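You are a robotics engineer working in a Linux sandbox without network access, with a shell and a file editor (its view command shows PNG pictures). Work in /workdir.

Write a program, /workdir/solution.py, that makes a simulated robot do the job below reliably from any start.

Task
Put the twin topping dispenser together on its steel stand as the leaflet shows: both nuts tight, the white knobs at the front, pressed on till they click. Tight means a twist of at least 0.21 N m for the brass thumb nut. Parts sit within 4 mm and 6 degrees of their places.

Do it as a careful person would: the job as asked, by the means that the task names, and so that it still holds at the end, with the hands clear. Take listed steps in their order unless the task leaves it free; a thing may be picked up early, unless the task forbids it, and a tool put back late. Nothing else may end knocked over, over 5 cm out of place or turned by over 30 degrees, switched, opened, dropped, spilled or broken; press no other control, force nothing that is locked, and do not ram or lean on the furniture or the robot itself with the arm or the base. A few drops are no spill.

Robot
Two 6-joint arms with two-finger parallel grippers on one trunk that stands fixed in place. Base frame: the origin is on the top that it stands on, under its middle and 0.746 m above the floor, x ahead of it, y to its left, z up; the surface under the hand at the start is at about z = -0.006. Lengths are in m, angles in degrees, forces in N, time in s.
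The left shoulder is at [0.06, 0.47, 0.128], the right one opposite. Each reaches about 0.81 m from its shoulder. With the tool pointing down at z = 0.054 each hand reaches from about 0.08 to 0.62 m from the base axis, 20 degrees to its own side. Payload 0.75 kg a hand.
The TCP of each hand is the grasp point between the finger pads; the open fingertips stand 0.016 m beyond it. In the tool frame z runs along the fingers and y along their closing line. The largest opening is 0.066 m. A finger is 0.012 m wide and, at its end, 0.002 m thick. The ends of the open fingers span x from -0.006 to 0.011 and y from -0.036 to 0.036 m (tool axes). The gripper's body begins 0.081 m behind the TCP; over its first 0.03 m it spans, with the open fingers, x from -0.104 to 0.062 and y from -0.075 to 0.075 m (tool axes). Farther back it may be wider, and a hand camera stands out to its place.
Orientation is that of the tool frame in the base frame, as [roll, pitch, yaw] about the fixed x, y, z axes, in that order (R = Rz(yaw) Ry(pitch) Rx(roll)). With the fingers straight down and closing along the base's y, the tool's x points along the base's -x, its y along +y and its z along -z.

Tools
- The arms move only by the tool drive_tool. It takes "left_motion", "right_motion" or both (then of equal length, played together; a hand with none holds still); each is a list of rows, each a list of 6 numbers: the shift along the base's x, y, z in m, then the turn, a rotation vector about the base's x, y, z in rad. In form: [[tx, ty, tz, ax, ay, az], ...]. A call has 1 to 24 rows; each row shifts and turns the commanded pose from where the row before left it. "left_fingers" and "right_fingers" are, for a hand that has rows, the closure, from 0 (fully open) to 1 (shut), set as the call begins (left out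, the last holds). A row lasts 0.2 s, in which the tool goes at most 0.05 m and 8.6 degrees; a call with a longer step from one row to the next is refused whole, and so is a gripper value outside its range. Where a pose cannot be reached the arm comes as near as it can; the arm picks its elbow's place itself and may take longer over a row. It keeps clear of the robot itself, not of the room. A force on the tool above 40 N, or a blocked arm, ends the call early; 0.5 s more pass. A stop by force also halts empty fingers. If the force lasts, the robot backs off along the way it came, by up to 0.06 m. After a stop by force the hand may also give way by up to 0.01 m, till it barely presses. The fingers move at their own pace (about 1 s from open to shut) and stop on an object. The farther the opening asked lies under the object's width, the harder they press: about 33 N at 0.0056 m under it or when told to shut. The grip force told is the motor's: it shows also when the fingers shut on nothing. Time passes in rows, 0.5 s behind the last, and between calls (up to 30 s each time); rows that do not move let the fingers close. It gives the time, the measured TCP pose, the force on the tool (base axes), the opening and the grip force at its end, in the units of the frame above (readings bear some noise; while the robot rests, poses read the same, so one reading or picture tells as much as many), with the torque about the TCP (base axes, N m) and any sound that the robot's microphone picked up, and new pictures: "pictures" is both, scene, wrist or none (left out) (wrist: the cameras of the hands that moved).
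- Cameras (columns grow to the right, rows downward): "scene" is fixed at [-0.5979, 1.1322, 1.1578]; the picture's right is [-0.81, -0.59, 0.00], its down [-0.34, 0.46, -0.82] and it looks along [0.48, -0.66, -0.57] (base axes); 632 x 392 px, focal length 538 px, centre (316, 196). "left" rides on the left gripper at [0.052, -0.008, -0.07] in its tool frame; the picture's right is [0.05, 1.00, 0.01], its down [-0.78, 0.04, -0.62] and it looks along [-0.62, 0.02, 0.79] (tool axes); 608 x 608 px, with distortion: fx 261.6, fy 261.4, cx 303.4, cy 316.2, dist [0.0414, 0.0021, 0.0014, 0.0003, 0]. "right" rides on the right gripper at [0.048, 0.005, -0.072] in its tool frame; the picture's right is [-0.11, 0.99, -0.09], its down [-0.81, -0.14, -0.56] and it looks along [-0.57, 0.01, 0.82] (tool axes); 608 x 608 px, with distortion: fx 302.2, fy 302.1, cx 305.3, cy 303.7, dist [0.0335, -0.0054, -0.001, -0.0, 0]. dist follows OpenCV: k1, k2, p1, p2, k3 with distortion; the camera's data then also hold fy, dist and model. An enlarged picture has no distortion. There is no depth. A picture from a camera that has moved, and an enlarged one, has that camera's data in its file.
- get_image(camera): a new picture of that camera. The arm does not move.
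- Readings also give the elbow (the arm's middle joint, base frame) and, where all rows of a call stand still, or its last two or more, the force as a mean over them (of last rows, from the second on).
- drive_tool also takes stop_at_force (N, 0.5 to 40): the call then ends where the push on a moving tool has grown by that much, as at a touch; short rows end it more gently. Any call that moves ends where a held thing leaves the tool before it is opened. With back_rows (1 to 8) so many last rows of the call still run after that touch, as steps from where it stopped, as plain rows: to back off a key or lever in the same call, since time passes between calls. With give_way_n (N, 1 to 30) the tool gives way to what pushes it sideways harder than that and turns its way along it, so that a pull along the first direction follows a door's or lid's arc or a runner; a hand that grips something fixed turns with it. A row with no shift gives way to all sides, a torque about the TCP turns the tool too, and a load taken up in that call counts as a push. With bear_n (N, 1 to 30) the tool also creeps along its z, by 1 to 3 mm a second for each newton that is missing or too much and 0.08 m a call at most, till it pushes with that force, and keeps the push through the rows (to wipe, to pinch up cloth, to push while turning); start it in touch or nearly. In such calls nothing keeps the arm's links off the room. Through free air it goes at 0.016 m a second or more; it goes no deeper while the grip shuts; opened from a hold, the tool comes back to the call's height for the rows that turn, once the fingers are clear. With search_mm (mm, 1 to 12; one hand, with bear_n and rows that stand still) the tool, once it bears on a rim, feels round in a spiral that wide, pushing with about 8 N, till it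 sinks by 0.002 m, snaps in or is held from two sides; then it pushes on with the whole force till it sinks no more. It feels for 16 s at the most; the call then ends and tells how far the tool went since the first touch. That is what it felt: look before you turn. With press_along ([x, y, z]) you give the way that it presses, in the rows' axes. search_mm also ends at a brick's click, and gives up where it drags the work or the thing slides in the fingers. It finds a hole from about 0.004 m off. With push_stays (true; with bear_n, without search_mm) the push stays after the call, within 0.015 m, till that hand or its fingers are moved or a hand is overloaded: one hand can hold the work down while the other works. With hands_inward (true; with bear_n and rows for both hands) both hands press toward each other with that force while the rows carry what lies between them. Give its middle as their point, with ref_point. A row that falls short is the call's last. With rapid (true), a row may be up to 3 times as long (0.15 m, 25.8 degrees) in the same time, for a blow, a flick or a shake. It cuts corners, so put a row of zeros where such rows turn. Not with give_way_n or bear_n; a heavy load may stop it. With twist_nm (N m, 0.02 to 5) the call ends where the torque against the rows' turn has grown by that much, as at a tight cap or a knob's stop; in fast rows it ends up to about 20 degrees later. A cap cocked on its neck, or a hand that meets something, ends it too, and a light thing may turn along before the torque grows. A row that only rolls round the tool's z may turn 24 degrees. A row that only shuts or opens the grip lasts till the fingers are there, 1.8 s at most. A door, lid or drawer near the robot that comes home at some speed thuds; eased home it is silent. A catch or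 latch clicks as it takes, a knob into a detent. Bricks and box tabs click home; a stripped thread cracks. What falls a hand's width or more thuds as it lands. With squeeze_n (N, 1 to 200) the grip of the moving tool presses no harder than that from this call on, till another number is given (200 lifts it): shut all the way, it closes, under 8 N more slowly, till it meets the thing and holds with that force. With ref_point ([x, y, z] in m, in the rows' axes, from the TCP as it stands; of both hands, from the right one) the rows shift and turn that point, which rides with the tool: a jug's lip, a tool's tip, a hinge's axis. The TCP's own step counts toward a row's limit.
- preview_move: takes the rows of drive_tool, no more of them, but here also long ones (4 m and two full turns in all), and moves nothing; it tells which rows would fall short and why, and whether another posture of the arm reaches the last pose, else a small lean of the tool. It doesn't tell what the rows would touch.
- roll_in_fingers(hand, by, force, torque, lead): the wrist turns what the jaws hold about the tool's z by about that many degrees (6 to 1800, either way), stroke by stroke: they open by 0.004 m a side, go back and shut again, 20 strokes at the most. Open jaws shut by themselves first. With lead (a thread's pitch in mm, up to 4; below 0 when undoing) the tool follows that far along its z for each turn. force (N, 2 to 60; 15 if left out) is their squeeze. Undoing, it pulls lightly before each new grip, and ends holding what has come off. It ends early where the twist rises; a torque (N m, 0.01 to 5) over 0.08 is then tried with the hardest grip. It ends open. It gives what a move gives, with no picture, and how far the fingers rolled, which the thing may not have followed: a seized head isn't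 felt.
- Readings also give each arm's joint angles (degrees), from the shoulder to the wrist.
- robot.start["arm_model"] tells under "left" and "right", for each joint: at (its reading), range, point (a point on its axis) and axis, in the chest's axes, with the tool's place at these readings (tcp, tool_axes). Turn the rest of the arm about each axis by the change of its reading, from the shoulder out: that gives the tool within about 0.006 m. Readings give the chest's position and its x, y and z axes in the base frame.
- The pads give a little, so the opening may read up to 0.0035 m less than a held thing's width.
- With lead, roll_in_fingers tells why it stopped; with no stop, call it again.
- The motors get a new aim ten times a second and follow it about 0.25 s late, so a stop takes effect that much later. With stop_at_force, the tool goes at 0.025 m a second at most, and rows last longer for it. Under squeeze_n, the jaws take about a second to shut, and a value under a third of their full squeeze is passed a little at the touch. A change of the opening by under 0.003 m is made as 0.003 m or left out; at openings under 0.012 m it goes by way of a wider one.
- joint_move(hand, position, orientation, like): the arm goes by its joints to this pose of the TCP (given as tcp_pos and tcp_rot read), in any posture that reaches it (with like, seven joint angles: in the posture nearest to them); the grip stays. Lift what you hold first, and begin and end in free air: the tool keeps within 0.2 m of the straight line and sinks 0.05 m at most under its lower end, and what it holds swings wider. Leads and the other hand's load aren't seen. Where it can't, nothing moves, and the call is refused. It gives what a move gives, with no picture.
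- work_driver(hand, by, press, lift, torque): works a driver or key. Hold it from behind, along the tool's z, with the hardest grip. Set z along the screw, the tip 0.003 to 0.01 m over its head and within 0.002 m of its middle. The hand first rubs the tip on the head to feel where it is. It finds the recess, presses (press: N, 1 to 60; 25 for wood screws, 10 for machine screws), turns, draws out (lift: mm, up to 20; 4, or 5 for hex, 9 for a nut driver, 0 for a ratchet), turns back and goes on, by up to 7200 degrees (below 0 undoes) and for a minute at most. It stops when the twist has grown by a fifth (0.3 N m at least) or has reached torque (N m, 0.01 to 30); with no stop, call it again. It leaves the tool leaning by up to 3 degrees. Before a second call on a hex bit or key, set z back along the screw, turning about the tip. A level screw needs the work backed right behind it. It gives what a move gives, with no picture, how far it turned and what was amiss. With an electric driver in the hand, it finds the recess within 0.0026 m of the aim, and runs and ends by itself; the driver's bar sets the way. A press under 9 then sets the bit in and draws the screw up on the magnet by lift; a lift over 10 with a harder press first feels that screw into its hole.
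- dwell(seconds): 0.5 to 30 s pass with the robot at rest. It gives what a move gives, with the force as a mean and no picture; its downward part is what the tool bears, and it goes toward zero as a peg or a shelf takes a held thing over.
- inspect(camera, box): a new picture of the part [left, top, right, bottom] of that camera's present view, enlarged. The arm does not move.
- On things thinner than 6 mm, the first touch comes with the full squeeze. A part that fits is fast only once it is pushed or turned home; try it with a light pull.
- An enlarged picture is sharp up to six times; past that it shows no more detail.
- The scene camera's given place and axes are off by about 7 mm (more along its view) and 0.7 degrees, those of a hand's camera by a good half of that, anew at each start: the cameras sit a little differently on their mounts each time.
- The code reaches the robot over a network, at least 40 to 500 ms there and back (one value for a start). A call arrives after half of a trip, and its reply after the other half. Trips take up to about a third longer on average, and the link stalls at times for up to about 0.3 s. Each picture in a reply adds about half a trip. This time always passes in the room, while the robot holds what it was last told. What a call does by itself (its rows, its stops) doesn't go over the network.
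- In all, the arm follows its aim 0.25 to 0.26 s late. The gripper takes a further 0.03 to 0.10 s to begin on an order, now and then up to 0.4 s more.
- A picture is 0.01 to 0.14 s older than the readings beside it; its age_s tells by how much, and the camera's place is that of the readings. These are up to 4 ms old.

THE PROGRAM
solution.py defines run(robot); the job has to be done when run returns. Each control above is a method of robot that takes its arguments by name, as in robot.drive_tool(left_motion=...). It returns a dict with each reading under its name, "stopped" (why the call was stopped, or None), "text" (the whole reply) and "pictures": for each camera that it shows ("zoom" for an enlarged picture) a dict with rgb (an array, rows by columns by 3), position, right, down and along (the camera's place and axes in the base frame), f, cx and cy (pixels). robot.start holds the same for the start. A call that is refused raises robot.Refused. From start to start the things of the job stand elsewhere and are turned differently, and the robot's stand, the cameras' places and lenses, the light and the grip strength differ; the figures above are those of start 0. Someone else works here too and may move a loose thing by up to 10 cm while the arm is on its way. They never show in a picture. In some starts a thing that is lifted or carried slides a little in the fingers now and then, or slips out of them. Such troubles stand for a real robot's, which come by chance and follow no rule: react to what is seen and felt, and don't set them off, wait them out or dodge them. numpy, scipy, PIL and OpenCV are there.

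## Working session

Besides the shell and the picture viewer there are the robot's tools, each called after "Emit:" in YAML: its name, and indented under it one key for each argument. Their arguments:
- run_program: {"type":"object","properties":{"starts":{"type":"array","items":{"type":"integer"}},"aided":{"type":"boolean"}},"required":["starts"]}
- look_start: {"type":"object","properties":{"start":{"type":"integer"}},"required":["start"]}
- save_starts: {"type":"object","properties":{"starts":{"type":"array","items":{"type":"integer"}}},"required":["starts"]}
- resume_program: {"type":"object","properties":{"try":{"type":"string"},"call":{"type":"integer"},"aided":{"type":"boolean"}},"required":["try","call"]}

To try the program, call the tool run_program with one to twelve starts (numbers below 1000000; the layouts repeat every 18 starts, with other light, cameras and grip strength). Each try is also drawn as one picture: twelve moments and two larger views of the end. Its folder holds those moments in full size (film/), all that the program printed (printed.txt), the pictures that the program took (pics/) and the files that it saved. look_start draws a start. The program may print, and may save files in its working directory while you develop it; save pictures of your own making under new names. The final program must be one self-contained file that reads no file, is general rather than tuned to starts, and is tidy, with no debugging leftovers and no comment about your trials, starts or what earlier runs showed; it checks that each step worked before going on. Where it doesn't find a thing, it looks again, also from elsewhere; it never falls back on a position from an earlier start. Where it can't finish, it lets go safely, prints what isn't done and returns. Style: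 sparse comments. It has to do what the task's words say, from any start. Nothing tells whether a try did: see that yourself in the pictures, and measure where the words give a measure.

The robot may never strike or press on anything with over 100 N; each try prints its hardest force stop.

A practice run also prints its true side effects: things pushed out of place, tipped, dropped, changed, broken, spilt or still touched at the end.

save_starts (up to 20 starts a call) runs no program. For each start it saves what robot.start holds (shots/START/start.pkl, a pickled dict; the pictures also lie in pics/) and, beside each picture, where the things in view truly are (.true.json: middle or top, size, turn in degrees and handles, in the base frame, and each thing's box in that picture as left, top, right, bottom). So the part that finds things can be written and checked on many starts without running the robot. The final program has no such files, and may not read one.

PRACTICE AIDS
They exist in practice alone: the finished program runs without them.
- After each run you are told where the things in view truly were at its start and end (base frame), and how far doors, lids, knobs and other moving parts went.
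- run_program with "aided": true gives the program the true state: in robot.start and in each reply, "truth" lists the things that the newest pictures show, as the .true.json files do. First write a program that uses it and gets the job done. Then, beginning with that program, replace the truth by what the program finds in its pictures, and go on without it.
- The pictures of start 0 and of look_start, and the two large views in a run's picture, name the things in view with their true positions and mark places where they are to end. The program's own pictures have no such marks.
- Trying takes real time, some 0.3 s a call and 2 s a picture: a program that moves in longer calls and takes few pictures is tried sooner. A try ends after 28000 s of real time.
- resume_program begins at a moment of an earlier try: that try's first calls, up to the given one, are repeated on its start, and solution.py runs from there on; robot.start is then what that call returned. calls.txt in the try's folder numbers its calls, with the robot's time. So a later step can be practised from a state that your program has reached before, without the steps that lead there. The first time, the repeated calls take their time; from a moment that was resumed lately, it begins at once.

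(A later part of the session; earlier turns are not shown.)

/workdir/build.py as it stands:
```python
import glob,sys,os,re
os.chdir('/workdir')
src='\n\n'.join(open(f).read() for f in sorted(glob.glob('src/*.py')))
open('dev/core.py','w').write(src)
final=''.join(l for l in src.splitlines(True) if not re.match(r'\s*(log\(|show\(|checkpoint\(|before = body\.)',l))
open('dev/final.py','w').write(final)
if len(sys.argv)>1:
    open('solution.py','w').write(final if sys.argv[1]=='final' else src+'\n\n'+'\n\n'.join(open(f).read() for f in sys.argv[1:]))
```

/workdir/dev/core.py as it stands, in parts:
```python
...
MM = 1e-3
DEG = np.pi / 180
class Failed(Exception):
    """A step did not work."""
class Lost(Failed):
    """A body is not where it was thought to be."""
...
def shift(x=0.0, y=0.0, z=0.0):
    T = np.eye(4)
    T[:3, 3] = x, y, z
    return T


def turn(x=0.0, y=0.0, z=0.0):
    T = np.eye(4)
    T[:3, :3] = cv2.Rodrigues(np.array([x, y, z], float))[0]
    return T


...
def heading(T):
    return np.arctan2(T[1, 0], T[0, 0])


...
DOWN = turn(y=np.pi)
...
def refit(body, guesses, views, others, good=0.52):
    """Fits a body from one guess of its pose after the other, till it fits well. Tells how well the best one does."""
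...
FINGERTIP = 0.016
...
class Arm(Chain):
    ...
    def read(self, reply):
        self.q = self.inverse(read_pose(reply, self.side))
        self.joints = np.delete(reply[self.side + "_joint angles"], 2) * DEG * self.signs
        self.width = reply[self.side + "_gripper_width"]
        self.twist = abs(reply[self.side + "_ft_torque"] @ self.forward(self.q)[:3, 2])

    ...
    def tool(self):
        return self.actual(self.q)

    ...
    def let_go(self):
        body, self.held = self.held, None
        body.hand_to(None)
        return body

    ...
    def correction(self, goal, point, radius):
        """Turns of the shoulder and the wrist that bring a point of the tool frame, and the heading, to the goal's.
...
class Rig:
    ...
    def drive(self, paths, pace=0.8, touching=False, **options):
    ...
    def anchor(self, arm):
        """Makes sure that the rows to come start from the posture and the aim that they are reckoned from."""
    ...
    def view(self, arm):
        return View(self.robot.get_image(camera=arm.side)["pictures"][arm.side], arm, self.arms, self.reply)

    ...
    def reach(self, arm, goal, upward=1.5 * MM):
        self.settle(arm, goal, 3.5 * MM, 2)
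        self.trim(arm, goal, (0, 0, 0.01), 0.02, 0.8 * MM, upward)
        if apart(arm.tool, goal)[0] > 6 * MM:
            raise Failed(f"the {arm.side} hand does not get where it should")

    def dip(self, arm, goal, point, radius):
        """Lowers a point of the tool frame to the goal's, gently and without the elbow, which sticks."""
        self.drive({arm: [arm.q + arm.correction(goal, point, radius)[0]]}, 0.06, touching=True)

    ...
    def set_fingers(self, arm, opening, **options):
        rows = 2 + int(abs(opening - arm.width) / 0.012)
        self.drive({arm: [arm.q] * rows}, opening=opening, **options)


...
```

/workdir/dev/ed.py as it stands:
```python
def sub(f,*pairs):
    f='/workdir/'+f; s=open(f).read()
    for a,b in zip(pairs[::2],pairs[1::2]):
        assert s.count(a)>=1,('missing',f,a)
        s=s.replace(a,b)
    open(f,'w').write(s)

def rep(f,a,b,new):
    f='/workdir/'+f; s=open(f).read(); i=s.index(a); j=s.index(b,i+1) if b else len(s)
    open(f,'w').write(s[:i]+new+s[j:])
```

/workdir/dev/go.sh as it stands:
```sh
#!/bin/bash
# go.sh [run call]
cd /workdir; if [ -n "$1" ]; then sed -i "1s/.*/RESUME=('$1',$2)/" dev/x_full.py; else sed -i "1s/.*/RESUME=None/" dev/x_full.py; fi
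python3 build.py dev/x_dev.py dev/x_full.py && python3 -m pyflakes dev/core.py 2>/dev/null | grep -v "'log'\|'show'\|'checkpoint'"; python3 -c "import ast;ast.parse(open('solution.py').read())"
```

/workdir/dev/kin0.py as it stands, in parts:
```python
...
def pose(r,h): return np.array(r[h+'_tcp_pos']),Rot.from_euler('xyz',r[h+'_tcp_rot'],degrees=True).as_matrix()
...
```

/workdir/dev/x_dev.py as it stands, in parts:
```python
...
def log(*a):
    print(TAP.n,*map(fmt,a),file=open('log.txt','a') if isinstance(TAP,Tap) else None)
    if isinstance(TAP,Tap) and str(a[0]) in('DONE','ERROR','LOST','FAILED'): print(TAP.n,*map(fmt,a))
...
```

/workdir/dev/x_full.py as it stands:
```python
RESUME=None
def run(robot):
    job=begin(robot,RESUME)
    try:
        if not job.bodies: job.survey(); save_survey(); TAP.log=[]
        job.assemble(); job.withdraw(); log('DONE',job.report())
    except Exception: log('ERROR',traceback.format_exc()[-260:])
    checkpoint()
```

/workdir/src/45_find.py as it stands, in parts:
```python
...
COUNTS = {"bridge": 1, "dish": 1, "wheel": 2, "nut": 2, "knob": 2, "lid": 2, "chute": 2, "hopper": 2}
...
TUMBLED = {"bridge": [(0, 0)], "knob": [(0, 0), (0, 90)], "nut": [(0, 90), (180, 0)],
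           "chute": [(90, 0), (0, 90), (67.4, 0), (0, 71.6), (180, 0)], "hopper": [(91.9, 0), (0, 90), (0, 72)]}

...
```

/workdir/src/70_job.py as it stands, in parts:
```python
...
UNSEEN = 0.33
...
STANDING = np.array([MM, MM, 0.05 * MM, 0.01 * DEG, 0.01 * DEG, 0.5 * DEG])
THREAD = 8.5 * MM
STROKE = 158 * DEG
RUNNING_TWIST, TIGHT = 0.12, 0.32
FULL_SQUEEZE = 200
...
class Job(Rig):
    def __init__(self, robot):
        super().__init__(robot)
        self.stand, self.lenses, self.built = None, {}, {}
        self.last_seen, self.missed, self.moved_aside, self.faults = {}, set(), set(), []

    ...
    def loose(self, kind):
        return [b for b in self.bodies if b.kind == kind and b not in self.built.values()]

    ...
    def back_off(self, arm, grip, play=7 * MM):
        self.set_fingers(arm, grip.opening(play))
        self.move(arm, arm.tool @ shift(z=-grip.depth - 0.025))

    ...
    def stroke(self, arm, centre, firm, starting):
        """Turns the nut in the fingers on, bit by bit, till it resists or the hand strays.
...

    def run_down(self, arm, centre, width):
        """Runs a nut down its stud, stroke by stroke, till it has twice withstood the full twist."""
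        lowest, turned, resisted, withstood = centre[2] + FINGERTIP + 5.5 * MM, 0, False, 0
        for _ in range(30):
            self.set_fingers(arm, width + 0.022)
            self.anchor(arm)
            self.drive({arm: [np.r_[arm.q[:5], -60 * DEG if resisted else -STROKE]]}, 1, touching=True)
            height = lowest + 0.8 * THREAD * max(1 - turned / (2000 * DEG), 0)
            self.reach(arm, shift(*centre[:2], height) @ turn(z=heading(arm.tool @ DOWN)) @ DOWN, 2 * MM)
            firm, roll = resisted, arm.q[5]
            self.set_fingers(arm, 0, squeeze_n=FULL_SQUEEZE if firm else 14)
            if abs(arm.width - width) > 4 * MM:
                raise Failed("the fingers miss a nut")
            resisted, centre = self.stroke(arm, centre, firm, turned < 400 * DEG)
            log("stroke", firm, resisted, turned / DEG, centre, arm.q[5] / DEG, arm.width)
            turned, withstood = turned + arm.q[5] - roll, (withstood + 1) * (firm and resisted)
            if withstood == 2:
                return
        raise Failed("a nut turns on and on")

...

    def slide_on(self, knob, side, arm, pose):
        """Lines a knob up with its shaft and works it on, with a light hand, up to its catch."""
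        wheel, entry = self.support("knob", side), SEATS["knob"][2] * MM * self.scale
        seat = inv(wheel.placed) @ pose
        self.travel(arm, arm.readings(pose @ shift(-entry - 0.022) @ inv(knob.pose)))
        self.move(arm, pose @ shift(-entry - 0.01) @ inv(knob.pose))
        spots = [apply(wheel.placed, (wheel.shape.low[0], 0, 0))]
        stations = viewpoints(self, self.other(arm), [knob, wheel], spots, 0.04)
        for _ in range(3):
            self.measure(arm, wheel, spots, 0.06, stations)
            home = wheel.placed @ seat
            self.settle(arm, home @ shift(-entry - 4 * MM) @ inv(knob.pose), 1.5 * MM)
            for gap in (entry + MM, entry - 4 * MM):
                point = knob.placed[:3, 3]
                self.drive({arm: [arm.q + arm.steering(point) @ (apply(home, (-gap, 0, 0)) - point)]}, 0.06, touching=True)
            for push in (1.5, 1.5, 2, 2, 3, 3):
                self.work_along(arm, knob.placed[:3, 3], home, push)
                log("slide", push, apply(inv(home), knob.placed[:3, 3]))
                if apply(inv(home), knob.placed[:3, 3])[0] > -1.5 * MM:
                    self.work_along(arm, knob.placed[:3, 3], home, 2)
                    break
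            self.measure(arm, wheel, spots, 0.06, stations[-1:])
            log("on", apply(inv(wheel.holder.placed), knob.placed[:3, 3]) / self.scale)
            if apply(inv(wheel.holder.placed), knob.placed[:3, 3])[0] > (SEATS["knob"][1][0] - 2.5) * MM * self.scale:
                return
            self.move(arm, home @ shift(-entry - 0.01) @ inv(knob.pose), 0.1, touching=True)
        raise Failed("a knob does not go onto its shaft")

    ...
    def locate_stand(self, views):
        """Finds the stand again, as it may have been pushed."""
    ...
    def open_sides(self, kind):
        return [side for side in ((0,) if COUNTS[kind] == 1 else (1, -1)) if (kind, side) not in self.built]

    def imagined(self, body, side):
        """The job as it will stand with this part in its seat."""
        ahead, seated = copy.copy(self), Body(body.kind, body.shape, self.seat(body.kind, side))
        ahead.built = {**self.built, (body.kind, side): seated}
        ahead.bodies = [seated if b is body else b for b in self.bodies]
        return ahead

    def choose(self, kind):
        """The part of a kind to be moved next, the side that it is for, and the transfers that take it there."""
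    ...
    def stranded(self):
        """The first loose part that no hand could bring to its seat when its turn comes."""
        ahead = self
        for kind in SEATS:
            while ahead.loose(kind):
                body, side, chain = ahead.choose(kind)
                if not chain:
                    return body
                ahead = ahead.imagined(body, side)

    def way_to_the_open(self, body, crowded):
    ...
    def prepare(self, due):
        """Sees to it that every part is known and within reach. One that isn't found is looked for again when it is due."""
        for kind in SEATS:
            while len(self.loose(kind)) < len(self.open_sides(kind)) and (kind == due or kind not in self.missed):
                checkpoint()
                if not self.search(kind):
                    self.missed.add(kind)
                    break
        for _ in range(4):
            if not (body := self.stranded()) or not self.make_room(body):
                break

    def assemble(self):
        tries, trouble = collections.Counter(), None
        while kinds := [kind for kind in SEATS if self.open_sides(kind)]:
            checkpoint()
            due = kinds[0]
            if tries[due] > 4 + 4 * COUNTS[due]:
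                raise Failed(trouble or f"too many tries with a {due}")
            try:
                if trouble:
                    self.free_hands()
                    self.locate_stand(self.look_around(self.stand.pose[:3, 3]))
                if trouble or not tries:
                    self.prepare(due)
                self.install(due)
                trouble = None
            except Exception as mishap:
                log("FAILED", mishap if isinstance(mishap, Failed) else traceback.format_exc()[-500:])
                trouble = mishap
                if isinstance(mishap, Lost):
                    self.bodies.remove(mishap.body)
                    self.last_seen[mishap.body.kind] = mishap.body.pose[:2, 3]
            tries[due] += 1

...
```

View /tmp/m.png

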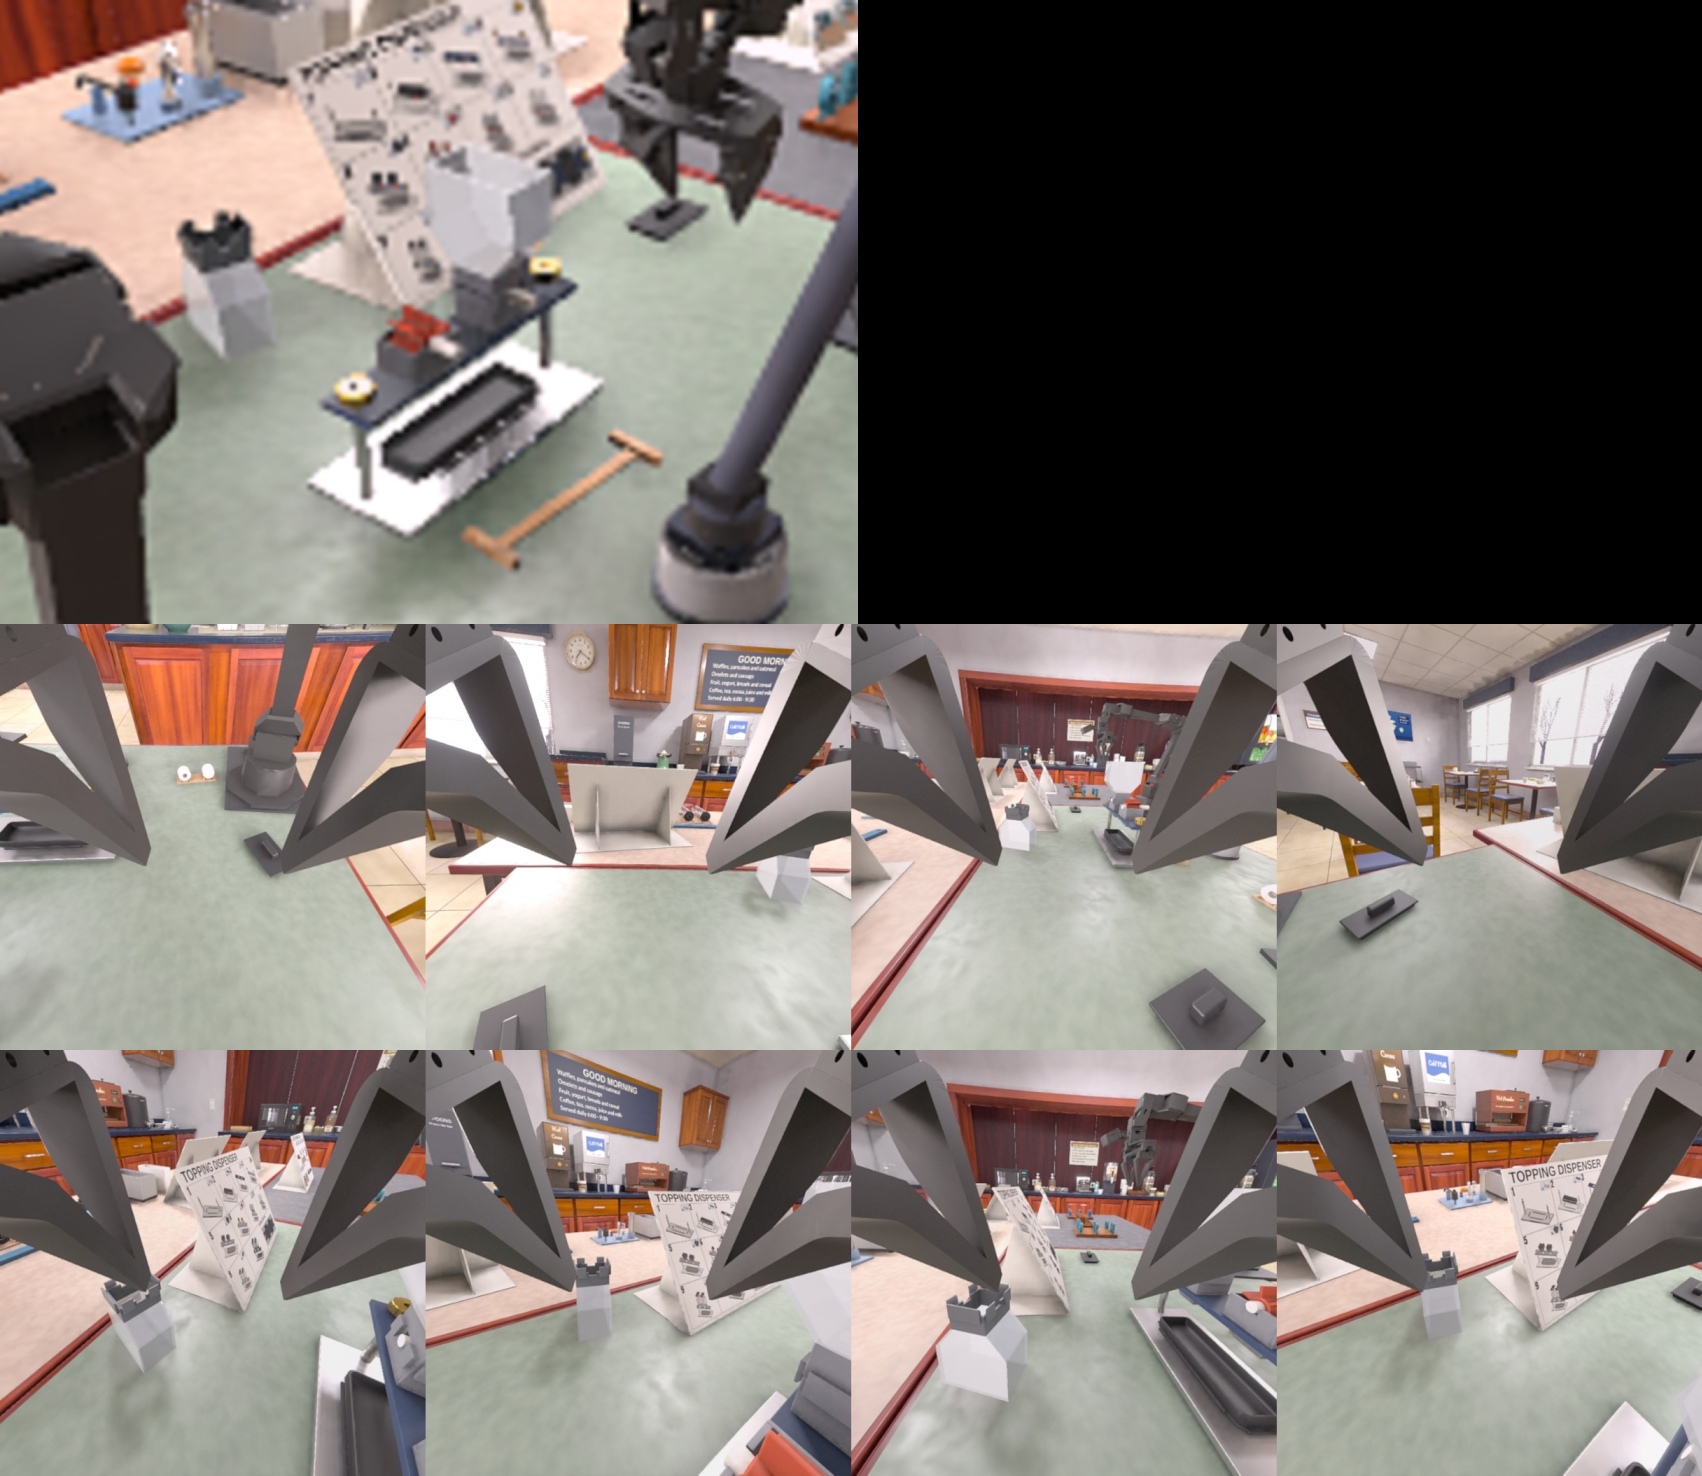

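```bash
cd /workdir && cat > /tmp/e.py <<'EOF'
exec(open('/workdir/dev/ed.py').read())
sub('src/45_find.py','"hopper": [(91.9, 0), (0, 90), (0, 72)]}','"hopper": [(91.9, 0), (0, 90), (0, 72), (180, 0)]}')
rep('src/70_job.py','    def run_down(','    def slide_on(','''    def run_down(self, arm, centre, raised, width):
        """Runs a nut down its stud, stroke by stroke, till it has twice withstood the full twist."""
        lowest, resisted, withstood = centre[2] + FINGERTIP + 5.5 * MM, False, 0
        for _ in range(30):
            self.set_fingers(arm, width + 0.022)
            self.anchor(arm)
            clear = arm.q + arm.correction(shift(z=max(lowest + 6 * MM - arm.tool[2, 3], 0)) @ arm.tool, (0, 0, 0), 0.02)[0]
            self.drive({arm: [clear] * 3 + [np.r_[clear[:5], -60 * DEG if resisted else -STROKE]]}, 1, touching=True)
            log("rolled", arm.tool[:3, 3])
            goal = shift(*centre[:2], lowest + 0.8 * max(raised, 0)) @ turn(z=heading(arm.tool @ DOWN)) @ DOWN
            self.dip(arm, shift(z=MM) @ goal, (0, 0, 0.01), 0.02)
            self.reach(arm, goal, 2 * MM)
            firm, roll = resisted, arm.q[5]
            self.set_fingers(arm, 0, squeeze_n=FULL_SQUEEZE if firm else 14)
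            if abs(arm.width - width) > 4 * MM:
                raise Failed("the fingers miss a nut")
            resisted, centre = self.stroke(arm, centre, firm, raised > 0.8 * THREAD)
            log("stroke", firm, resisted, raised / MM, centre, arm.q[5] / DEG, arm.width)
            raised, withstood = raised - LEAD * (arm.q[5] - roll), (withstood + 1) * (firm and resisted)
            if withstood == 2:
                return
        raise Failed("a nut turns on and on")

    def screw_on(self, nut, side, arm):
        """Tightens the nut that has been set on a stud, beginning anew after a mishap if it is still there."""
        width, raised = arm.width, THREAD
        arm.let_go()
        for _ in range(4):
            nut.pose = self.seat("nut", side)
            with contextlib.suppress(Failed):
                return self.run_down(arm, nut.pose[:3, 3], raised, width)
            self.back_off(arm, arm.grip, 0.02)
            views = [self.view(a) for a in self.arms]
            self.locate_stand(views)
            seat = self.seat("nut", side)
            if refit(nut, [seat @ shift(z=z * MM) for z in (9, 6, 3, 0)], views, self.bodies, 1) < UNSEEN:
                raise Lost(nut, "fell off its stud")
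            raised = np.clip((nut.pose - seat)[2, 3], 0, THREAD)
            log("anew", raised / MM)
        self.faults.append("a nut does not get tight")

''')
sub('src/70_job.py','THREAD = 8.5 * MM\n','THREAD, LEAD = 8.5 * MM, 1.5 * MM / (2 * np.pi)\n',
'''            while ahead.loose(kind):
                body, side, chain = ahead.choose(kind)
                if not chain:
                    return body
                ahead = ahead.imagined(body, side)
''','''            while ahead.open_sides(kind):
                if not ahead.loose(kind):
                    return None
                body, side, chain = ahead.choose(kind)
                if not chain:
                    return body
                ahead = ahead.imagined(body, side)
''',
'self.last_seen, self.missed, self.moved_aside, self.faults = {}, set(), set(), []','self.last_seen, self.missed, self.moved_aside, self.faults = {}, collections.Counter(), set(), []',
'''(kind == due or kind not in self.missed):''','''(kind == due or not self.missed[kind]):''',
'self.missed.add(kind)','self.missed[kind] += 1',
'if tries[due] > 4 + 4 * COUNTS[due]:','if tries[due] > 4 + 4 * COUNTS[due] or self.missed[due] > 2:')
EOF
python3 /tmp/e.py; dev/go.sh 067_start110 720; ls runs/067_start110/c7*; cat src/32_parts.py
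```

```text
runs/067_start110/c706.pkl
runs/067_start110/c720.pkl
# ---------------------------------------------------------------- the dispenser's parts, in mm
# In a part's frame x runs from front to back, y along the bridge and z up.

ALONG_X = turn(y=np.pi / 2)
POST_Y, POST_TOP, STUD_TOP, WINDOW_Y = 125, 105, 125, 50


def wall(*rings):
    """A closed wall from the rings along which the corners of its cross section run."""
    rings = np.array(rings, float)
    return [Solid(rings[:, i - 1], rings[:, i]) for i in range(rings.shape[1])]


def bar(length, y, z, radius):
    """A bar along x with rounded edges."""
    ends = (rounded(np.ptp(z) / 2, np.ptp(span(y)) / 2, end, radius) for end in span(length))
    return Solid(*ends).moved(shift(0, np.mean(span(y)) * MM, np.mean(z) * MM) @ ALONG_X)


def stand_solids():
    across = turn(z=np.pi / 2)
    plate = [bar(56.7, 139.6, (0, 12.6), 3.1), bar(136.5, 59.8, (0, 12.6), 3.1).moved(across)]
    ribs = paired(bar(69.6, (29.7, 33.6), (11, 16.8), 0.6).moved(across), bar(23.7, (86.5, 90.3), (11, 16.8), 0.6))
    post = [rod(7, (12, 103.4), POST_Y), Solid(circle(7, 103.4, POST_Y), circle(5.8, POST_TOP, POST_Y))]
    stud = [rod(3.95, (POST_TOP, 124), POST_Y), Solid(circle(3.95, 124, POST_Y), circle(2.9, STUD_TOP, POST_Y))]
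    return plate + ribs + paired(*post, *stud), []


def dish_solids():
    def ring(inset, z):
        return rounded(28 - inset, 85 - inset, z, 8.5 - inset)

    foot = [ring(3.2 - 3 * np.sin(angle), 3 - 3 * np.cos(angle)) for angle in np.linspace(0, np.pi / 2, 5)]
    return [Solid(ring(2.3, 0.5), ring(2.3, 3))] + wall(*foot, ring(0.2, 19.8), ring(2.7, 19.8), ring(3.4, 0)), []


def bridge_solids():
    z = (0.15, 7.85)
    holes = [hole(4.6, end, facing, y) for y in (-POST_Y, POST_Y) for end, facing in zip(z, (-1, 1))]
    return [box(15.6, 31.4, z)] + paired(box((15.6, 27.9), 139.7, z), box(15.6, (68.6, 139.7), z)), holes


def nut_solids():
    solids = [rod(14.8, (4, 15.2)), Solid(circle(14.8, 15.2), circle(14, 16)), rod(9, (0, 4))]
    return solids, [hole(4.3, 16, 1), hole(4.3, 0, -1)]


def notched_tube(z, beside_notch):
    return paired(box(23, (25, 28), z), box((20, 23), (6.8, 25), z), box((20, 23), (-25, -6.8), z),
                  box((20, 23), 6.8, beside_notch))


def chute_solids():
    floor = paired(box(20, (15, 25), (24, 27)), box((12, 20), 15, (24, 27)))
    spout = paired(box(15, (15, 18), (0, 24)), box((12, 15), 15, (0, 24)))
    return notched_tube((24, 54), (24, 46.5)) + floor + spout, []


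def wheel_solids():
    paddles = [box(1, 22.5, 18).moved(turn(z=k * np.pi / 3)) for k in range(3)]
    shaft = [rod(6, (-44.5, 26)), Solid(circle(4.6, -46), circle(6, -44.5)), rod(9.9, 18)]
    return [s.moved(ALONG_X) for s in shaft + paddles], []


def hopper_solids():
    tabs = paired(box(20, (28.5, 31.5), (0, 18)), box((23.5, 26.5), (11, 25), (0, 18)),
                  box((23.5, 26.5), (-25, -11), (0, 18)))
    funnel = wall(rectangle(23, 28, 36), rectangle(48, 28, 66), rectangle(45, 25, 66), rectangle(20, 25, 36))
    top = paired(box(48, (25, 28), (66, 125)), box((45, 48), 25, (66, 125)))
    return notched_tube((10, 36), (15.5, 36)) + tabs + funnel + top, []


def knob_solids():
    solids = [rod(17.2, (-11, 13)), Solid(circle(15.2, -13), circle(17.2, -11))]
    return [s.moved(ALONG_X) for s in solids], [hole(7.75, 13, 1, T=ALONG_X)]


def lid_solids():
    return [box(43.7, 23.7, (0, 8)), box(49, 29, (8, 12)), box(18.5, 6, (12, 28))], []


def rest_solids():
    return [box(60, 20, (0, 5))] + paired(box((19.5, 23.5), 20, (5, 9)), box((48.5, 52.5), 20, (5, 9))), []


def leaflet_solids():
    return [Solid(rectangle((-94, -91), 205, 0), rectangle((55, 58), 205, 259)), box((-91, 94), 205, (-2, -1))], []


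SOLIDS = {"stand": stand_solids, "dish": dish_solids, "bridge": bridge_solids, "nut": nut_solids,
          "chute": chute_solids, "wheel": wheel_solids, "hopper": hopper_solids, "knob": knob_solids,
          "lid": lid_solids, "rest": rest_solids, "leaflet": leaflet_solids}
ROUND_ABOUT = {"nut": (0, 0, 1), "knob": (1, 0, 0)}


@functools.lru_cache(maxsize=64)
def shape_of(kind, scale):
    return Shape(*SOLIDS[kind](), scale)
```

Emit:
resume_program:
  try: "067_start110"
  call: 720

```text
start 110: the program ran to its end; ended at 2609 s after 342 calls; force stops 0; side effects: none; picture: runs/068_start110/film.png
truly, at the start (base frame, m): spill dish middle [0.23, -0.295, 0.002], turned -73.0 degrees; dispenser bridge middle [0.167, 0.036, 0.008], turned 89.0 degrees; topping chute middle [0.299, 0.213, 0.019], turned -56.0 degrees; paddle wheel middle [0.187, 0.314, 0.013], turned -101.0 degrees; topping hopper middle [0.436, 0.23, 0.055], turned 166.0 degrees; hopper lid middle [0.297, 0.455, 0.006], turned -61.0 degrees; topping chute middle [0.05, -0.272, 0.019], turned -132.0 degrees; paddle wheel middle [0.424, -0.25, 0.013], turned -85.0 degrees; topping hopper middle [0.46, 0.013, 0.055], turned 102.0 degrees; hopper lid middle [0.435, -0.451, 0.006], turned -174.0 degrees; brass thumb nut middle [0.077, 0.121, 0.0], turned -111.0 degrees; paddle knob middle [0.03, 0.309, 0.014], turned 104.0 degrees; brass thumb nut middle [0.273, -0.21, 0.0], turned -78.0 degrees; paddle knob middle [0.047, 0.242, 0.014], turned -68.0 degrees; leaflet middle [0.615, -0.273, 0.115], turned -81.0 degrees
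truly, at the end (base frame, m): spill dish middle [0.296, 0.01, 0.015], turned -83.0 degrees; dispenser bridge middle [0.294, 0.009, 0.101], turned 97.0 degrees; topping chute middle [0.288, 0.058, 0.108], turned -84.0 degrees; topping hopper middle [0.288, 0.058, 0.187], turned -84.0 degrees; hopper lid middle [0.288, 0.057, 0.255], turned 96.0 degrees; topping chute middle [0.3, -0.04, 0.108], turned -83.0 degrees; topping hopper middle [0.3, -0.04, 0.187], turned 97.0 degrees; hopper lid middle [0.301, -0.039, 0.255], turned 97.0 degrees; brass thumb nut middle [0.28, 0.132, 0.113], turned 171.0 degrees; paddle knob middle [0.245, 0.052, 0.133], turned -82.0 degrees; brass thumb nut middle [0.309, -0.115, 0.113], turned -178.0 degrees; paddle knob middle [0.257, -0.045, 0.133], turned -84.0 degrees; leaflet middle [0.615, -0.273, 0.115], turned -81.0 degrees; knob rest middle [0.039, 0.275, -0.003], turned -76.0 degrees
1062 DONE The dispenser is put together.
```

```bash
cd /workdir; grep "==\|FAILED\|search" runs/068_start110/log.txt | cut -c1-150; dev/go.sh; rm -rf runs/067_start110/pics runs/067_start110/v1[0-9][0-9][0-9]_* runs/067_start110/v2[0-9][0-9][0-9]_*
```

```text
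735 search 4 [(array([0.61, 0.04, 0.12]), array([-0.,  0., -1.]), 0.6239810886079378)]
735 == hopper 1 left 1 lean 135 0.0555 [-47.0, 27.0, 108.0, 76.0, 34.0, -107.0]
754 == hopper 1 left 0 lean 75 0.0525 [-44.0, 7.0, 134.0, -120.0, 49.0, -34.0]
820 == knob -1 left 1 lean 10 0.0341 [-45.0, 44.0, 64.0, -5.0, 67.0, 48.0]
846 == knob -1 right 0 lean 50 0.0341 [87.0, 23.0, 91.0, -55.0, 76.0, 89.0]
904 == knob 1 left 0 lean 40 0.0341 [-84.0, 5.0, 120.0, 81.0, 43.0, 15.0]
910 == knob 1 left 1 lean 30 0.0341 [-15.0, 22.0, 109.0, 36.0, 63.0, 56.0]
934 == knob 1 left 0 lean 40 0.0341 [-84.0, 5.0, 120.0, 81.0, 43.0, 15.0]
981 == lid -1 right 0 lean 40 0.0119 [77.0, 14.0, 74.0, -39.0, 78.0, -109.0]
1020 == lid 1 left 0 lean 40 0.0119 [-78.0, 16.0, 70.0, 42.0, 90.0, 98.0]
```

Emit:
run_program:
  starts: [112,114,115,116,117,118]

```text
start 112: the program ran to its end; ended at 2324 s after 1145 calls; force stops 0; side effects: none; picture: runs/069_start112/film.png
truly, at the start (base frame, m): spill dish middle [0.11, -0.31, 0.007], turned -41.0 degrees; dispenser bridge middle [0.267, 0.078, 0.014], turned 94.0 degrees; topping chute middle [0.496, 0.39, 0.024], turned -133.0 degrees; paddle wheel middle [0.41, 0.451, 0.017], turned -93.0 degrees; topping hopper middle [0.515, 0.515, 0.06], turned 93.0 degrees; hopper lid middle [0.291, 0.543, 0.011], turned 9.0 degrees; topping chute middle [0.291, -0.347, 0.024], turned 23.0 degrees; paddle wheel middle [0.338, -0.254, 0.017], turned -87.0 degrees; topping hopper middle [0.491, -0.214, 0.06], turned -44.0 degrees; hopper lid middle [0.476, -0.351, 0.011], turned -67.0 degrees; brass thumb nut middle [0.267, 0.306, 0.005], turned -77.0 degrees; brass thumb nut middle [0.246, -0.107, 0.005], turned 99.0 degrees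; paddle knob middle [0.152, 0.254, 0.019], turned -33.0 degrees; bridge rest middle [0.267, 0.078, 0.003], turned -86.0 degrees; dispenser stand middle [0.385, 0.073, 0.06], turned -90.0 degrees; leaflet middle [0.674, -0.283, 0.127], turned -89.0 degrees
truly, at the end (base frame, m): spill dish middle [0.385, 0.073, 0.02], turned -89.0 degrees; dispenser bridge middle [0.385, 0.074, 0.107], turned 90.0 degrees; topping chute middle [0.385, 0.125, 0.114], turned 90.0 degrees; topping hopper middle [0.385, 0.125, 0.195], turned 90.0 degrees; hopper lid middle [0.385, 0.125, 0.264], turned 90.0 degrees; topping chute middle [0.385, 0.023, 0.114], turned -91.0 degrees; topping hopper middle [0.385, 0.023, 0.195], turned -92.0 degrees; hopper lid middle [0.385, 0.023, 0.264], turned -92.0 degrees; brass thumb nut middle [0.385, 0.2, 0.119], turned -100.0 degrees; paddle knob middle [0.34, 0.026, 0.14], turned -93.0 degrees; brass thumb nut middle [0.386, -0.053, 0.119], turned 71.0 degrees; paddle knob middle [0.34, 0.126, 0.14], turned -90.0 degrees; knob rest middle [0.17, 0.28, 0.001], turned -123.0 degrees; wooden n letter middle [0.288, -0.777, 0.035], turned -90.0 degrees; wooden r letter middle [0.37, -0.776, 0.035], turned 90.0 degrees; leaflet middle [0.674, -0.283, 0.127], turned -89.0 degrees
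976 FAILED the robot refused a move: row 1 steps farther than a row can; nothing moved
983 FAILED a knob slipped out of the fingers
1145 DONE The dispenser is put together.

start 114: the program ran to its end; ended at 2500 s after 1040 calls; force stops 0; side effects: none; picture: runs/069_start114/film.png
truly, at the start (base frame, m): spill dish middle [0.393, -0.424, 0.001], turned 36.0 degrees; dispenser bridge middle [0.198, 0.033, 0.008], turned 80.0 degrees; topping chute middle [0.552, 0.257, 0.017], turned -129.0 degrees; paddle wheel middle [0.37, 0.327, 0.011], turned -58.0 degrees; topping hopper middle [0.484, 0.149, 0.051], turned -147.0 degrees; hopper lid middle [0.511, 0.328, 0.005], turned 115.0 degrees; topping chute middle [0.522, -0.031, 0.017], turned 153.0 degrees; paddle wheel middle [0.307, -0.181, 0.011], turned -80.0 degrees; topping hopper middle [0.446, -0.15, 0.051], turned 105.0 degrees; hopper lid middle [0.193, -0.237, 0.005], turned -166.0 degrees; brass thumb nut middle [0.287, 0.255, -0.001], turned 51.0 degrees; paddle knob middle [0.244, 0.449, 0.013], turned -23.0 degrees; brass thumb nut middle [0.211, -0.132, -0.001], turned 15.0 degrees; paddle knob middle [0.218, 0.383, 0.013], turned 68.0 degrees; dispenser stand middle [0.369, 0.044, 0.051], turned -83.0 degrees; bridge rest middle [0.205, 0.059, -0.002], turned -105.0 degrees
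truly, at the end (base frame, m): spill dish middle [0.371, 0.045, 0.013], turned 97.0 degrees; dispenser bridge middle [0.369, 0.044, 0.095], turned 97.0 degrees; topping chute middle [0.363, 0.091, 0.102], turned 97.0 degrees; topping hopper middle [0.363, 0.091, 0.178], turned -83.0 degrees; hopper lid middle [0.363, 0.092, 0.243], turned 97.0 degrees; topping chute middle [0.375, -0.004, 0.102], turned 97.0 degrees; topping hopper middle [0.375, -0.004, 0.178], turned 96.0 degrees; hopper lid middle [0.375, -0.004, 0.243], turned -84.0 degrees; brass thumb nut middle [0.355, 0.162, 0.107], turned 76.0 degrees; paddle knob middle [0.334, -0.009, 0.126], turned -83.0 degrees; paddle knob middle [0.322, 0.085, 0.126], turned -83.0 degrees; knob rest middle [0.231, 0.416, -0.004], turned -113.0 degrees; leaflet middle [0.64, -0.298, 0.125], turned -91.0 degrees; wooden r letter middle [0.369, -0.798, 0.034], turned 92.0 degrees; wooden n letter middle [0.278, -0.8, 0.034], turned -88.0 degrees; wooden g letter middle [0.46, -0.795, 0.034], turned -88.0 degrees
42 FAILED a dish has been moved
1040 DONE The dispenser is put together.

start 115: the program ran to its end; ended at 2130 s after 1056 calls; force stops 0; side effects: none; picture: runs/069_start115/film.png
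truly, at the start (base frame, m): spill dish middle [0.024, -0.271, 0.004], turned 44.0 degrees; dispenser bridge middle [0.246, 0.01, 0.01], turned 81.0 degrees; topping chute middle [0.5, 0.011, 0.021], turned -13.0 degrees; paddle wheel middle [0.431, 0.188, 0.014], turned -54.0 degrees; topping hopper middle [0.597, 0.253, 0.056], turned 164.0 degrees; hopper lid middle [0.47, 0.319, 0.008], turned -82.0 degrees; topping chute middle [0.536, -0.125, 0.021], turned 122.0 degrees; paddle wheel middle [0.32, -0.394, 0.014], turned -74.0 degrees; topping hopper middle [0.324, -0.267, 0.056], turned -26.0 degrees; hopper lid middle [0.351, -0.546, 0.008], turned -28.0 degrees; brass thumb nut middle [0.133, 0.161, 0.002], turned -44.0 degrees; paddle knob middle [0.216, 0.358, 0.016], turned 73.0 degrees; brass thumb nut middle [0.23, -0.187, 0.002], turned -175.0 degrees; paddle knob middle [0.196, 0.292, 0.016], turned 64.0 degrees; bridge rest middle [0.236, 0.007, 0.0], turned -97.0 degrees; dispenser stand middle [0.365, -0.055, 0.056], turned -93.0 degrees
truly, at the end (base frame, m): spill dish middle [0.366, -0.054, 0.017], turned 87.0 degrees; dispenser bridge middle [0.364, -0.056, 0.102], turned 87.0 degrees; topping chute middle [0.367, -0.007, 0.109], turned -93.0 degrees; topping hopper middle [0.367, -0.007, 0.188], turned 87.0 degrees; hopper lid middle [0.368, -0.008, 0.257], turned -93.0 degrees; topping chute middle [0.362, -0.106, 0.109], turned 87.0 degrees; topping hopper middle [0.362, -0.106, 0.188], turned -94.0 degrees; hopper lid middle [0.361, -0.107, 0.257], turned 86.0 degrees; brass thumb nut middle [0.371, 0.069, 0.114], turned -11.0 degrees; paddle knob middle [0.323, -0.005, 0.134], turned -92.0 degrees; brass thumb nut middle [0.359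, -0.179, 0.114], turned 121.0 degrees; paddle knob middle [0.317, -0.103, 0.134], turned -94.0 degrees; knob rest middle [0.206, 0.325, -0.001], turned -107.0 degrees; leaflet middle [0.59, -0.427, 0.13], turned -92.0 degrees
769 FAILED a hopper has been moved
1056 DONE The dispenser is put together.

start 116: the program ran to its end; ended at 2052 s after 1057 calls; force stops 0; side effects: none; picture: runs/069_start116/film.png
truly, at the start (base frame, m): spill dish middle [0.374, -0.499, 0.009], turned -89.0 degrees; dispenser bridge middle [0.293, -0.072, 0.015], turned 99.0 degrees; topping chute middle [0.24, 0.351, 0.026], turned 84.0 degrees; paddle wheel middle [0.308, 0.256, 0.019], turned -53.0 degrees; topping hopper middle [0.573, -0.034, 0.061], turned 140.0 degrees; hopper lid middle [0.531, 0.117, 0.013], turned 72.0 degrees; topping chute middle [0.369, -0.259, 0.026], turned -167.0 degrees; paddle wheel middle [0.324, -0.367, 0.019], turned -72.0 degrees; topping hopper middle [0.5, -0.333, 0.061], turned -105.0 degrees; hopper lid middle [0.548, -0.51, 0.013], turned 173.0 degrees; brass thumb nut middle [0.224, 0.111, 0.007], turned -97.0 degrees; paddle knob middle [0.138, 0.207, 0.021], turned 103.0 degrees; brass thumb nut middle [0.227, -0.296, 0.007], turned -28.0 degrees; paddle knob middle [0.147, 0.14, 0.021], turned 98.0 degrees; leaflet middle [0.688, -0.371, 0.132], turned -84.0 degrees; knob rest middle [0.143, 0.174, 0.004], turned -82.0 degrees
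truly, at the end (base frame, m): spill dish middle [0.393, -0.047, 0.022], turned 94.0 degrees; dispenser bridge middle [0.391, -0.048, 0.107], turned 94.0 degrees; topping chute middle [0.387, 0.001, 0.114], turned -86.0 degrees; paddle wheel middle [0.377, 0.001, 0.139], turned -86.0 degrees; topping hopper middle [0.664, -0.073, 0.061], turned 142.0 degrees; hopper lid middle [0.376, 0.162, 0.013], turned 30.0 degrees; topping chute middle [0.394, -0.097, 0.114], turned -87.0 degrees; paddle wheel middle [0.386, -0.097, 0.138], turned -87.0 degrees; topping hopper middle [0.394, -0.097, 0.192], turned -87.0 degrees; hopper lid middle [0.548, -0.51, 0.013], turned 173.0 degrees; brass thumb nut middle [0.383, 0.074, 0.118], turned 83.0 degrees; paddle knob middle [0.138, 0.207, 0.021], turned 103.0 degrees; brass thumb nut middle [0.4, -0.171, 0.118], turned 139.0 degrees; paddle knob middle [0.137, -0.038, 0.016], turned 60.0 degrees; bridge rest middle [0.285, -0.09, 0.005], turned -84.0 degrees; dispenser stand middle [0.391, -0.048, 0.061], turned -86.0 degrees
99 FAILED a hopper has been moved
231 FAILED a bridge slipped out of the fingers
890 FAILED no hand can bring a hopper to its seat
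924 FAILED no hand can bring a hopper to its seat
940 FAILED no hand can bring a hopper to its seat
953 FAILED no hand can bring a hopper to its seat
966 FAILED no hand can bring a hopper to its seat
979 FAILED no hand can bring a hopper to its seat
992 FAILED no hand can bring a hopper to its seat
1005 FAILED no hand can bring a hopper to its seat
1018 FAILED no hand can bring a hopper to its seat
1031 FAILED no hand can bring a hopper to its seat
1044 FAILED no hand can bring a hopper to its seat
1057 FAILED no hand can bring a hopper to its seat
1057 ERROR ine 2318, in run
    job.assemble(); job.withdraw(); log('DONE',job.report())
    ~~~~~~~~~~~~^^
  File "solution.py", line 2204, in assemble
    raise Failed(trouble or f"too many tries with a {due}")
<run_path>.Failed: no hand can bring a hopper to its seat

start 117: the program ran to its end; ended at 2396 s after 1223 calls; force stops 0; side effects: none; picture: runs/069_start117/film.png
truly, at the start (base frame, m): spill dish middle [0.068, -0.322, 0.002], turned -166.0 degrees; dispenser bridge middle [0.152, 0.007, 0.009], turned 64.0 degrees; topping chute middle [0.058, 0.287, 0.02], turned 172.0 degrees; paddle wheel middle [0.215, 0.189, 0.013], turned -99.0 degrees; topping hopper middle [0.426, 0.39, 0.056], turned -91.0 degrees; hopper lid middle [0.42, 0.261, 0.006], turned 82.0 degrees; topping chute middle [0.324, -0.339, 0.02], turned 15.0 degrees; paddle wheel middle [0.212, -0.362, 0.013], turned -96.0 degrees; topping hopper middle [0.482, -0.082, 0.056], turned -69.0 degrees; hopper lid middle [0.316, -0.464, 0.006], turned 17.0 degrees; brass thumb nut middle [0.312, 0.143, 0.0], turned -72.0 degrees; paddle knob middle [0.142, 0.253, 0.014], turned 88.0 degrees; brass thumb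 nut middle [0.19, -0.205, 0.0], turned -118.0 degrees; paddle knob middle [0.14, 0.185, 0.014], turned 88.0 degrees; leaflet middle [0.548, -0.4, 0.122], turned -96.0 degrees; knob rest middle [0.141, 0.219, -0.003], turned -92.0 degrees
truly, at the end (base frame, m): spill dish middle [0.303, -0.048, 0.016], turned -95.0 degrees; dispenser bridge middle [0.303, -0.048, 0.103], turned 85.0 degrees; topping chute middle [0.307, 0.003, 0.11], turned 85.0 degrees; topping hopper middle [0.306, 0.003, 0.19], turned -95.0 degrees; hopper lid middle [0.306, 0.003, 0.26], turned 85.0 degrees; topping chute middle [0.299, -0.099, 0.11], turned 85.0 degrees; topping hopper middle [0.299, -0.099, 0.19], turned -96.0 degrees; hopper lid middle [0.298, -0.1, 0.26], turned -96.0 degrees; brass thumb nut middle [0.315, 0.079, 0.115], turned 48.0 degrees; paddle knob middle [0.262, 0.006, 0.135], turned -94.0 degrees; brass thumb nut middle [0.293, -0.173, 0.115], turned 12.0 degrees; paddle knob middle [0.255, -0.094, 0.135], turned -97.0 degrees; leaflet middle [0.548, -0.4, 0.122], turned -96.0 degrees; knob rest middle [0.141, 0.219, -0.003], turned -92.0 degrees
1223 DONE The dispenser is put together.

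start 118: the program ran to its end; ended at 2181 s after 974 calls; force stops 0; side effects: none; picture: runs/069_start118/film.png
truly, at the start (base frame, m): spill dish middle [0.079, -0.241, 0.008], turned -4.0 degrees; dispenser bridge middle [0.205, 0.013, 0.014], turned 76.0 degrees; topping chute middle [0.293, 0.465, 0.025], turned 56.0 degrees; paddle wheel middle [0.486, 0.223, 0.018], turned -91.0 degrees; topping hopper middle [0.58, 0.001, 0.061], turned -116.0 degrees; hopper lid middle [0.523, 0.317, 0.012], turned -178.0 degrees; topping chute middle [0.248, -0.348, 0.025], turned 112.0 degrees; paddle wheel middle [0.351, -0.352, 0.018], turned -127.0 degrees; topping hopper middle [0.455, -0.279, 0.061], turned -108.0 degrees; hopper lid middle [0.481, -0.39, 0.012], turned 67.0 degrees; brass thumb nut middle [0.304, 0.215, 0.006], turned -114.0 degrees; paddle knob middle [0.177, 0.327, 0.02], turned -79.0 degrees; brass thumb nut middle [0.225, -0.211, 0.006], turned 161.0 degrees; paddle knob middle [0.194, 0.256, 0.02], turned 104.0 degrees; leaflet middle [0.652, -0.34, 0.124], turned -91.0 degrees; knob rest middle [0.186, 0.292, 0.003], turned -76.0 degrees
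truly, at the end (base frame, m): spill dish middle [0.376, -0.003, 0.021], turned 89.0 degrees; dispenser bridge middle [0.376, -0.004, 0.108], turned 89.0 degrees; topping hopper middle [0.377, 0.047, 0.196], turned -91.0 degrees; hopper lid middle [0.377, 0.047, 0.265], turned -91.0 degrees; topping hopper middle [0.374, -0.056, 0.196], turned -91.0 degrees; hopper lid middle [0.373, -0.056, 0.265], turned 89.0 degrees; paddle knob middle [0.33, -0.053, 0.141], turned -93.0 degrees; brass thumb nut middle [0.373, -0.13, 0.12], turned 136.0 degrees; paddle knob middle [0.333, 0.047, 0.141], turned -91.0 degrees; knob rest middle [0.186, 0.292, 0.003], turned -76.0 degrees; leaflet middle [0.652, -0.34, 0.124], turned -91.0 degrees
974 DONE The dispenser is put together.
```

```bash
cd /workdir; awk '$1>=925 && $1<=1000' runs/069_start112/log.txt | cut -c1-230; echo; grep "==\|FAILED\|search" runs/069_start116/log.txt | cut -c1-150 | head -32
```

```text
927 measure [0.9 0.0 -0.4 | -0.1 -0.9 -2.1] [0.8 0.8 0.9 | -0.2 -0.2 0.2] [0.68, 0.56, 0.21, 0.0]
927 on [-44.5 1.7 53.1]
928 push 9 18 [-42.9 4.5 57.0]
929   > drive_tool heard: snap
929 push 11 18 [-41.5 4.3 57.2]
934 stand [1.5 -1.0 -0.7 | -0.0 -0.0 -0.3] 0.458 0.314
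936 seated [-0.2 0.1 -0.3 | 0.0 -0.5 -1.1] 0.66
938 refit [0.57, 0.57]
938 seated [0.2 -0.1 -0.5 | 0.0 0.2 0.3] 0.601
938 checkpoint 2686 s cpu 161 MB 509
938 == knob 1 left 0 lean 40 0.0347 [-63.0, -2.0, 123.0, 60.0, 28.0, 57.0]
945 look [4.2 0.5 0.8 | 0.0 0.0 -0.5] 0.643
945 bore 0.534 1
949 look [-0.1 -0.8 0.1 | 0.0 -0.0 0.0] 0.637
950 trim 0 [0.0 0.7 -0.0] [0.1 -0.3 -1.0 | -0.0 -0.1 -0.1]
953 trim 2 [-0.3 -0.5 0.2] [-0.1 0.6 0.0 | -0.1 -0.1 0.6]
954 width 0.0338 0.0347 [-0.4 0.4 -0.1 | -0.2 -0.1 0.6]
956 held [-0.8 0.4 -0.8 | 0.1 0.0 0.5] 0.692
968 refit [0.46, 0.48, 0.28, 0.48, 0.43, 0.32, 0.23, 0.5, 0.47, 0.47, 0.31, 0.35, 0.24, 0.25, 0.25, 0.27, 0.37, 0.31, 0.29, 0.31]
968 measure [1.3 1.8 -0.8 | 0.2 -0.7 0.2] [0.9 2.2 0.1 | -0.1 0.0 -0.0] [0.59, 0.6, 0.57, 0.18, 0.57, 0.6]
972 slide 1.5 [-10.1 0.5 1.7]
973 slide 1.5 [-9.3 1.9 1.5]
974 slide 2 [-6.5 1.1 2.7]
975 slide 2 [-3.8 -0.4 2.9]
976 FAILED the robot refused a move: row 1 steps farther than a row can; nothing moved
976 checkpoint 2810 s cpu 167 MB 509
983   > drive_tool heard: thud | stopped in row 24 (left hand): the held thing left the tool; the commanded pose is now the measured one
983 FAILED a knob slipped out of the fingers
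983 checkpoint 2842 s cpu 168 MB 509
996 stand [-0.8 -0.1 1.5 | 0.0 0.0 -0.2] 0.459 0.395
996 checkpoint 2866 s cpu 171 MB 509

52 search 4 []
66 search 4 []
78 search 4 []
94 search 4 [(array([ 0.38,  0.06, -0.  ]), array([-0.,  0.,  1.]), 0.5777166641814787)]
94 == room lid hopper right [140.0 -20.0 -1.0]
99 FAILED a hopper has been moved
124 search 4 [(array([ 0.67, -0.07, -0.  ]), array([-0.,  0.,  1.]), 0.502225100193625)]
124 == room hopper hopper right [140.0 -20.0 -1.0]
141 == room hopper lid left [380.0 160.0 -1.0]
163 == room hopper chute right [140.0 -180.0 -1.0]
181 == dish 0 right 0 lean 10 0.055 [48.0, 37.0, 72.0, 11.0, 65.0, -44.0]
218 == bridge 0 right 0 lean 10 0.055 [48.0, 33.0, 63.0, 10.0, 77.0, -42.0]
231 FAILED a bridge slipped out of the fingers
259 search 4 [(array([ 0.3 , -0.08,  0.01]), array([-0.,  0.,  1.]), 0.628564264716701)]
259 == bridge 0 left 0 lean 30 0.055 [-53.0, 39.0, 59.0, -17.0, 60.0, 37.0]
312 == nut 1 left 0 lean 0 0.0294 [-51.0, 33.0, 60.0, 2.0, 88.0, 2.0]
467 == nut -1 right 0 lean 0 0.0294 [40.0, 20.0, 81.0, 3.0, 79.0, 1.0]
629 == chute 1 left 0 lean 40 0.0452 [-47.0, 25.0, 83.0, -34.0, 46.0, -124.0]
677 == chute -1 right 0 lean 10 0.0452 [44.0, 25.0, 74.0, 11.0, 75.0, -47.0]
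716 == wheel 1 left 0 lean 0 0.0239 [-48.0, 26.0, 71.0, -19.0, 61.0, -49.0]
751 == wheel -1 right 0 lean 0 0.0239 [41.0, 21.0, 74.0, 15.0, 76.0, 40.0]
795 == hopper -1 right 0 lean 30 0.055 [56.0, 15.0, 73.0, -22.0, 75.0, 60.0]
890 FAILED no hand can bring a hopper to its seat
906 == room hopper knob left [140.0 -40.0 15.9]
924 FAILED no hand can bring a hopper to its seat
940 FAILED no hand can bring a hopper to its seat
953 FAILED no hand can bring a hopper to its seat
966 FAILED no hand can bring a hopper to its seat
979 FAILED no hand can bring a hopper to its seat
992 FAILED no hand can bring a hopper to its seat
1005 FAILED no hand can bring a hopper to its seat
1018 FAILED no hand can bring a hopper to its seat
```

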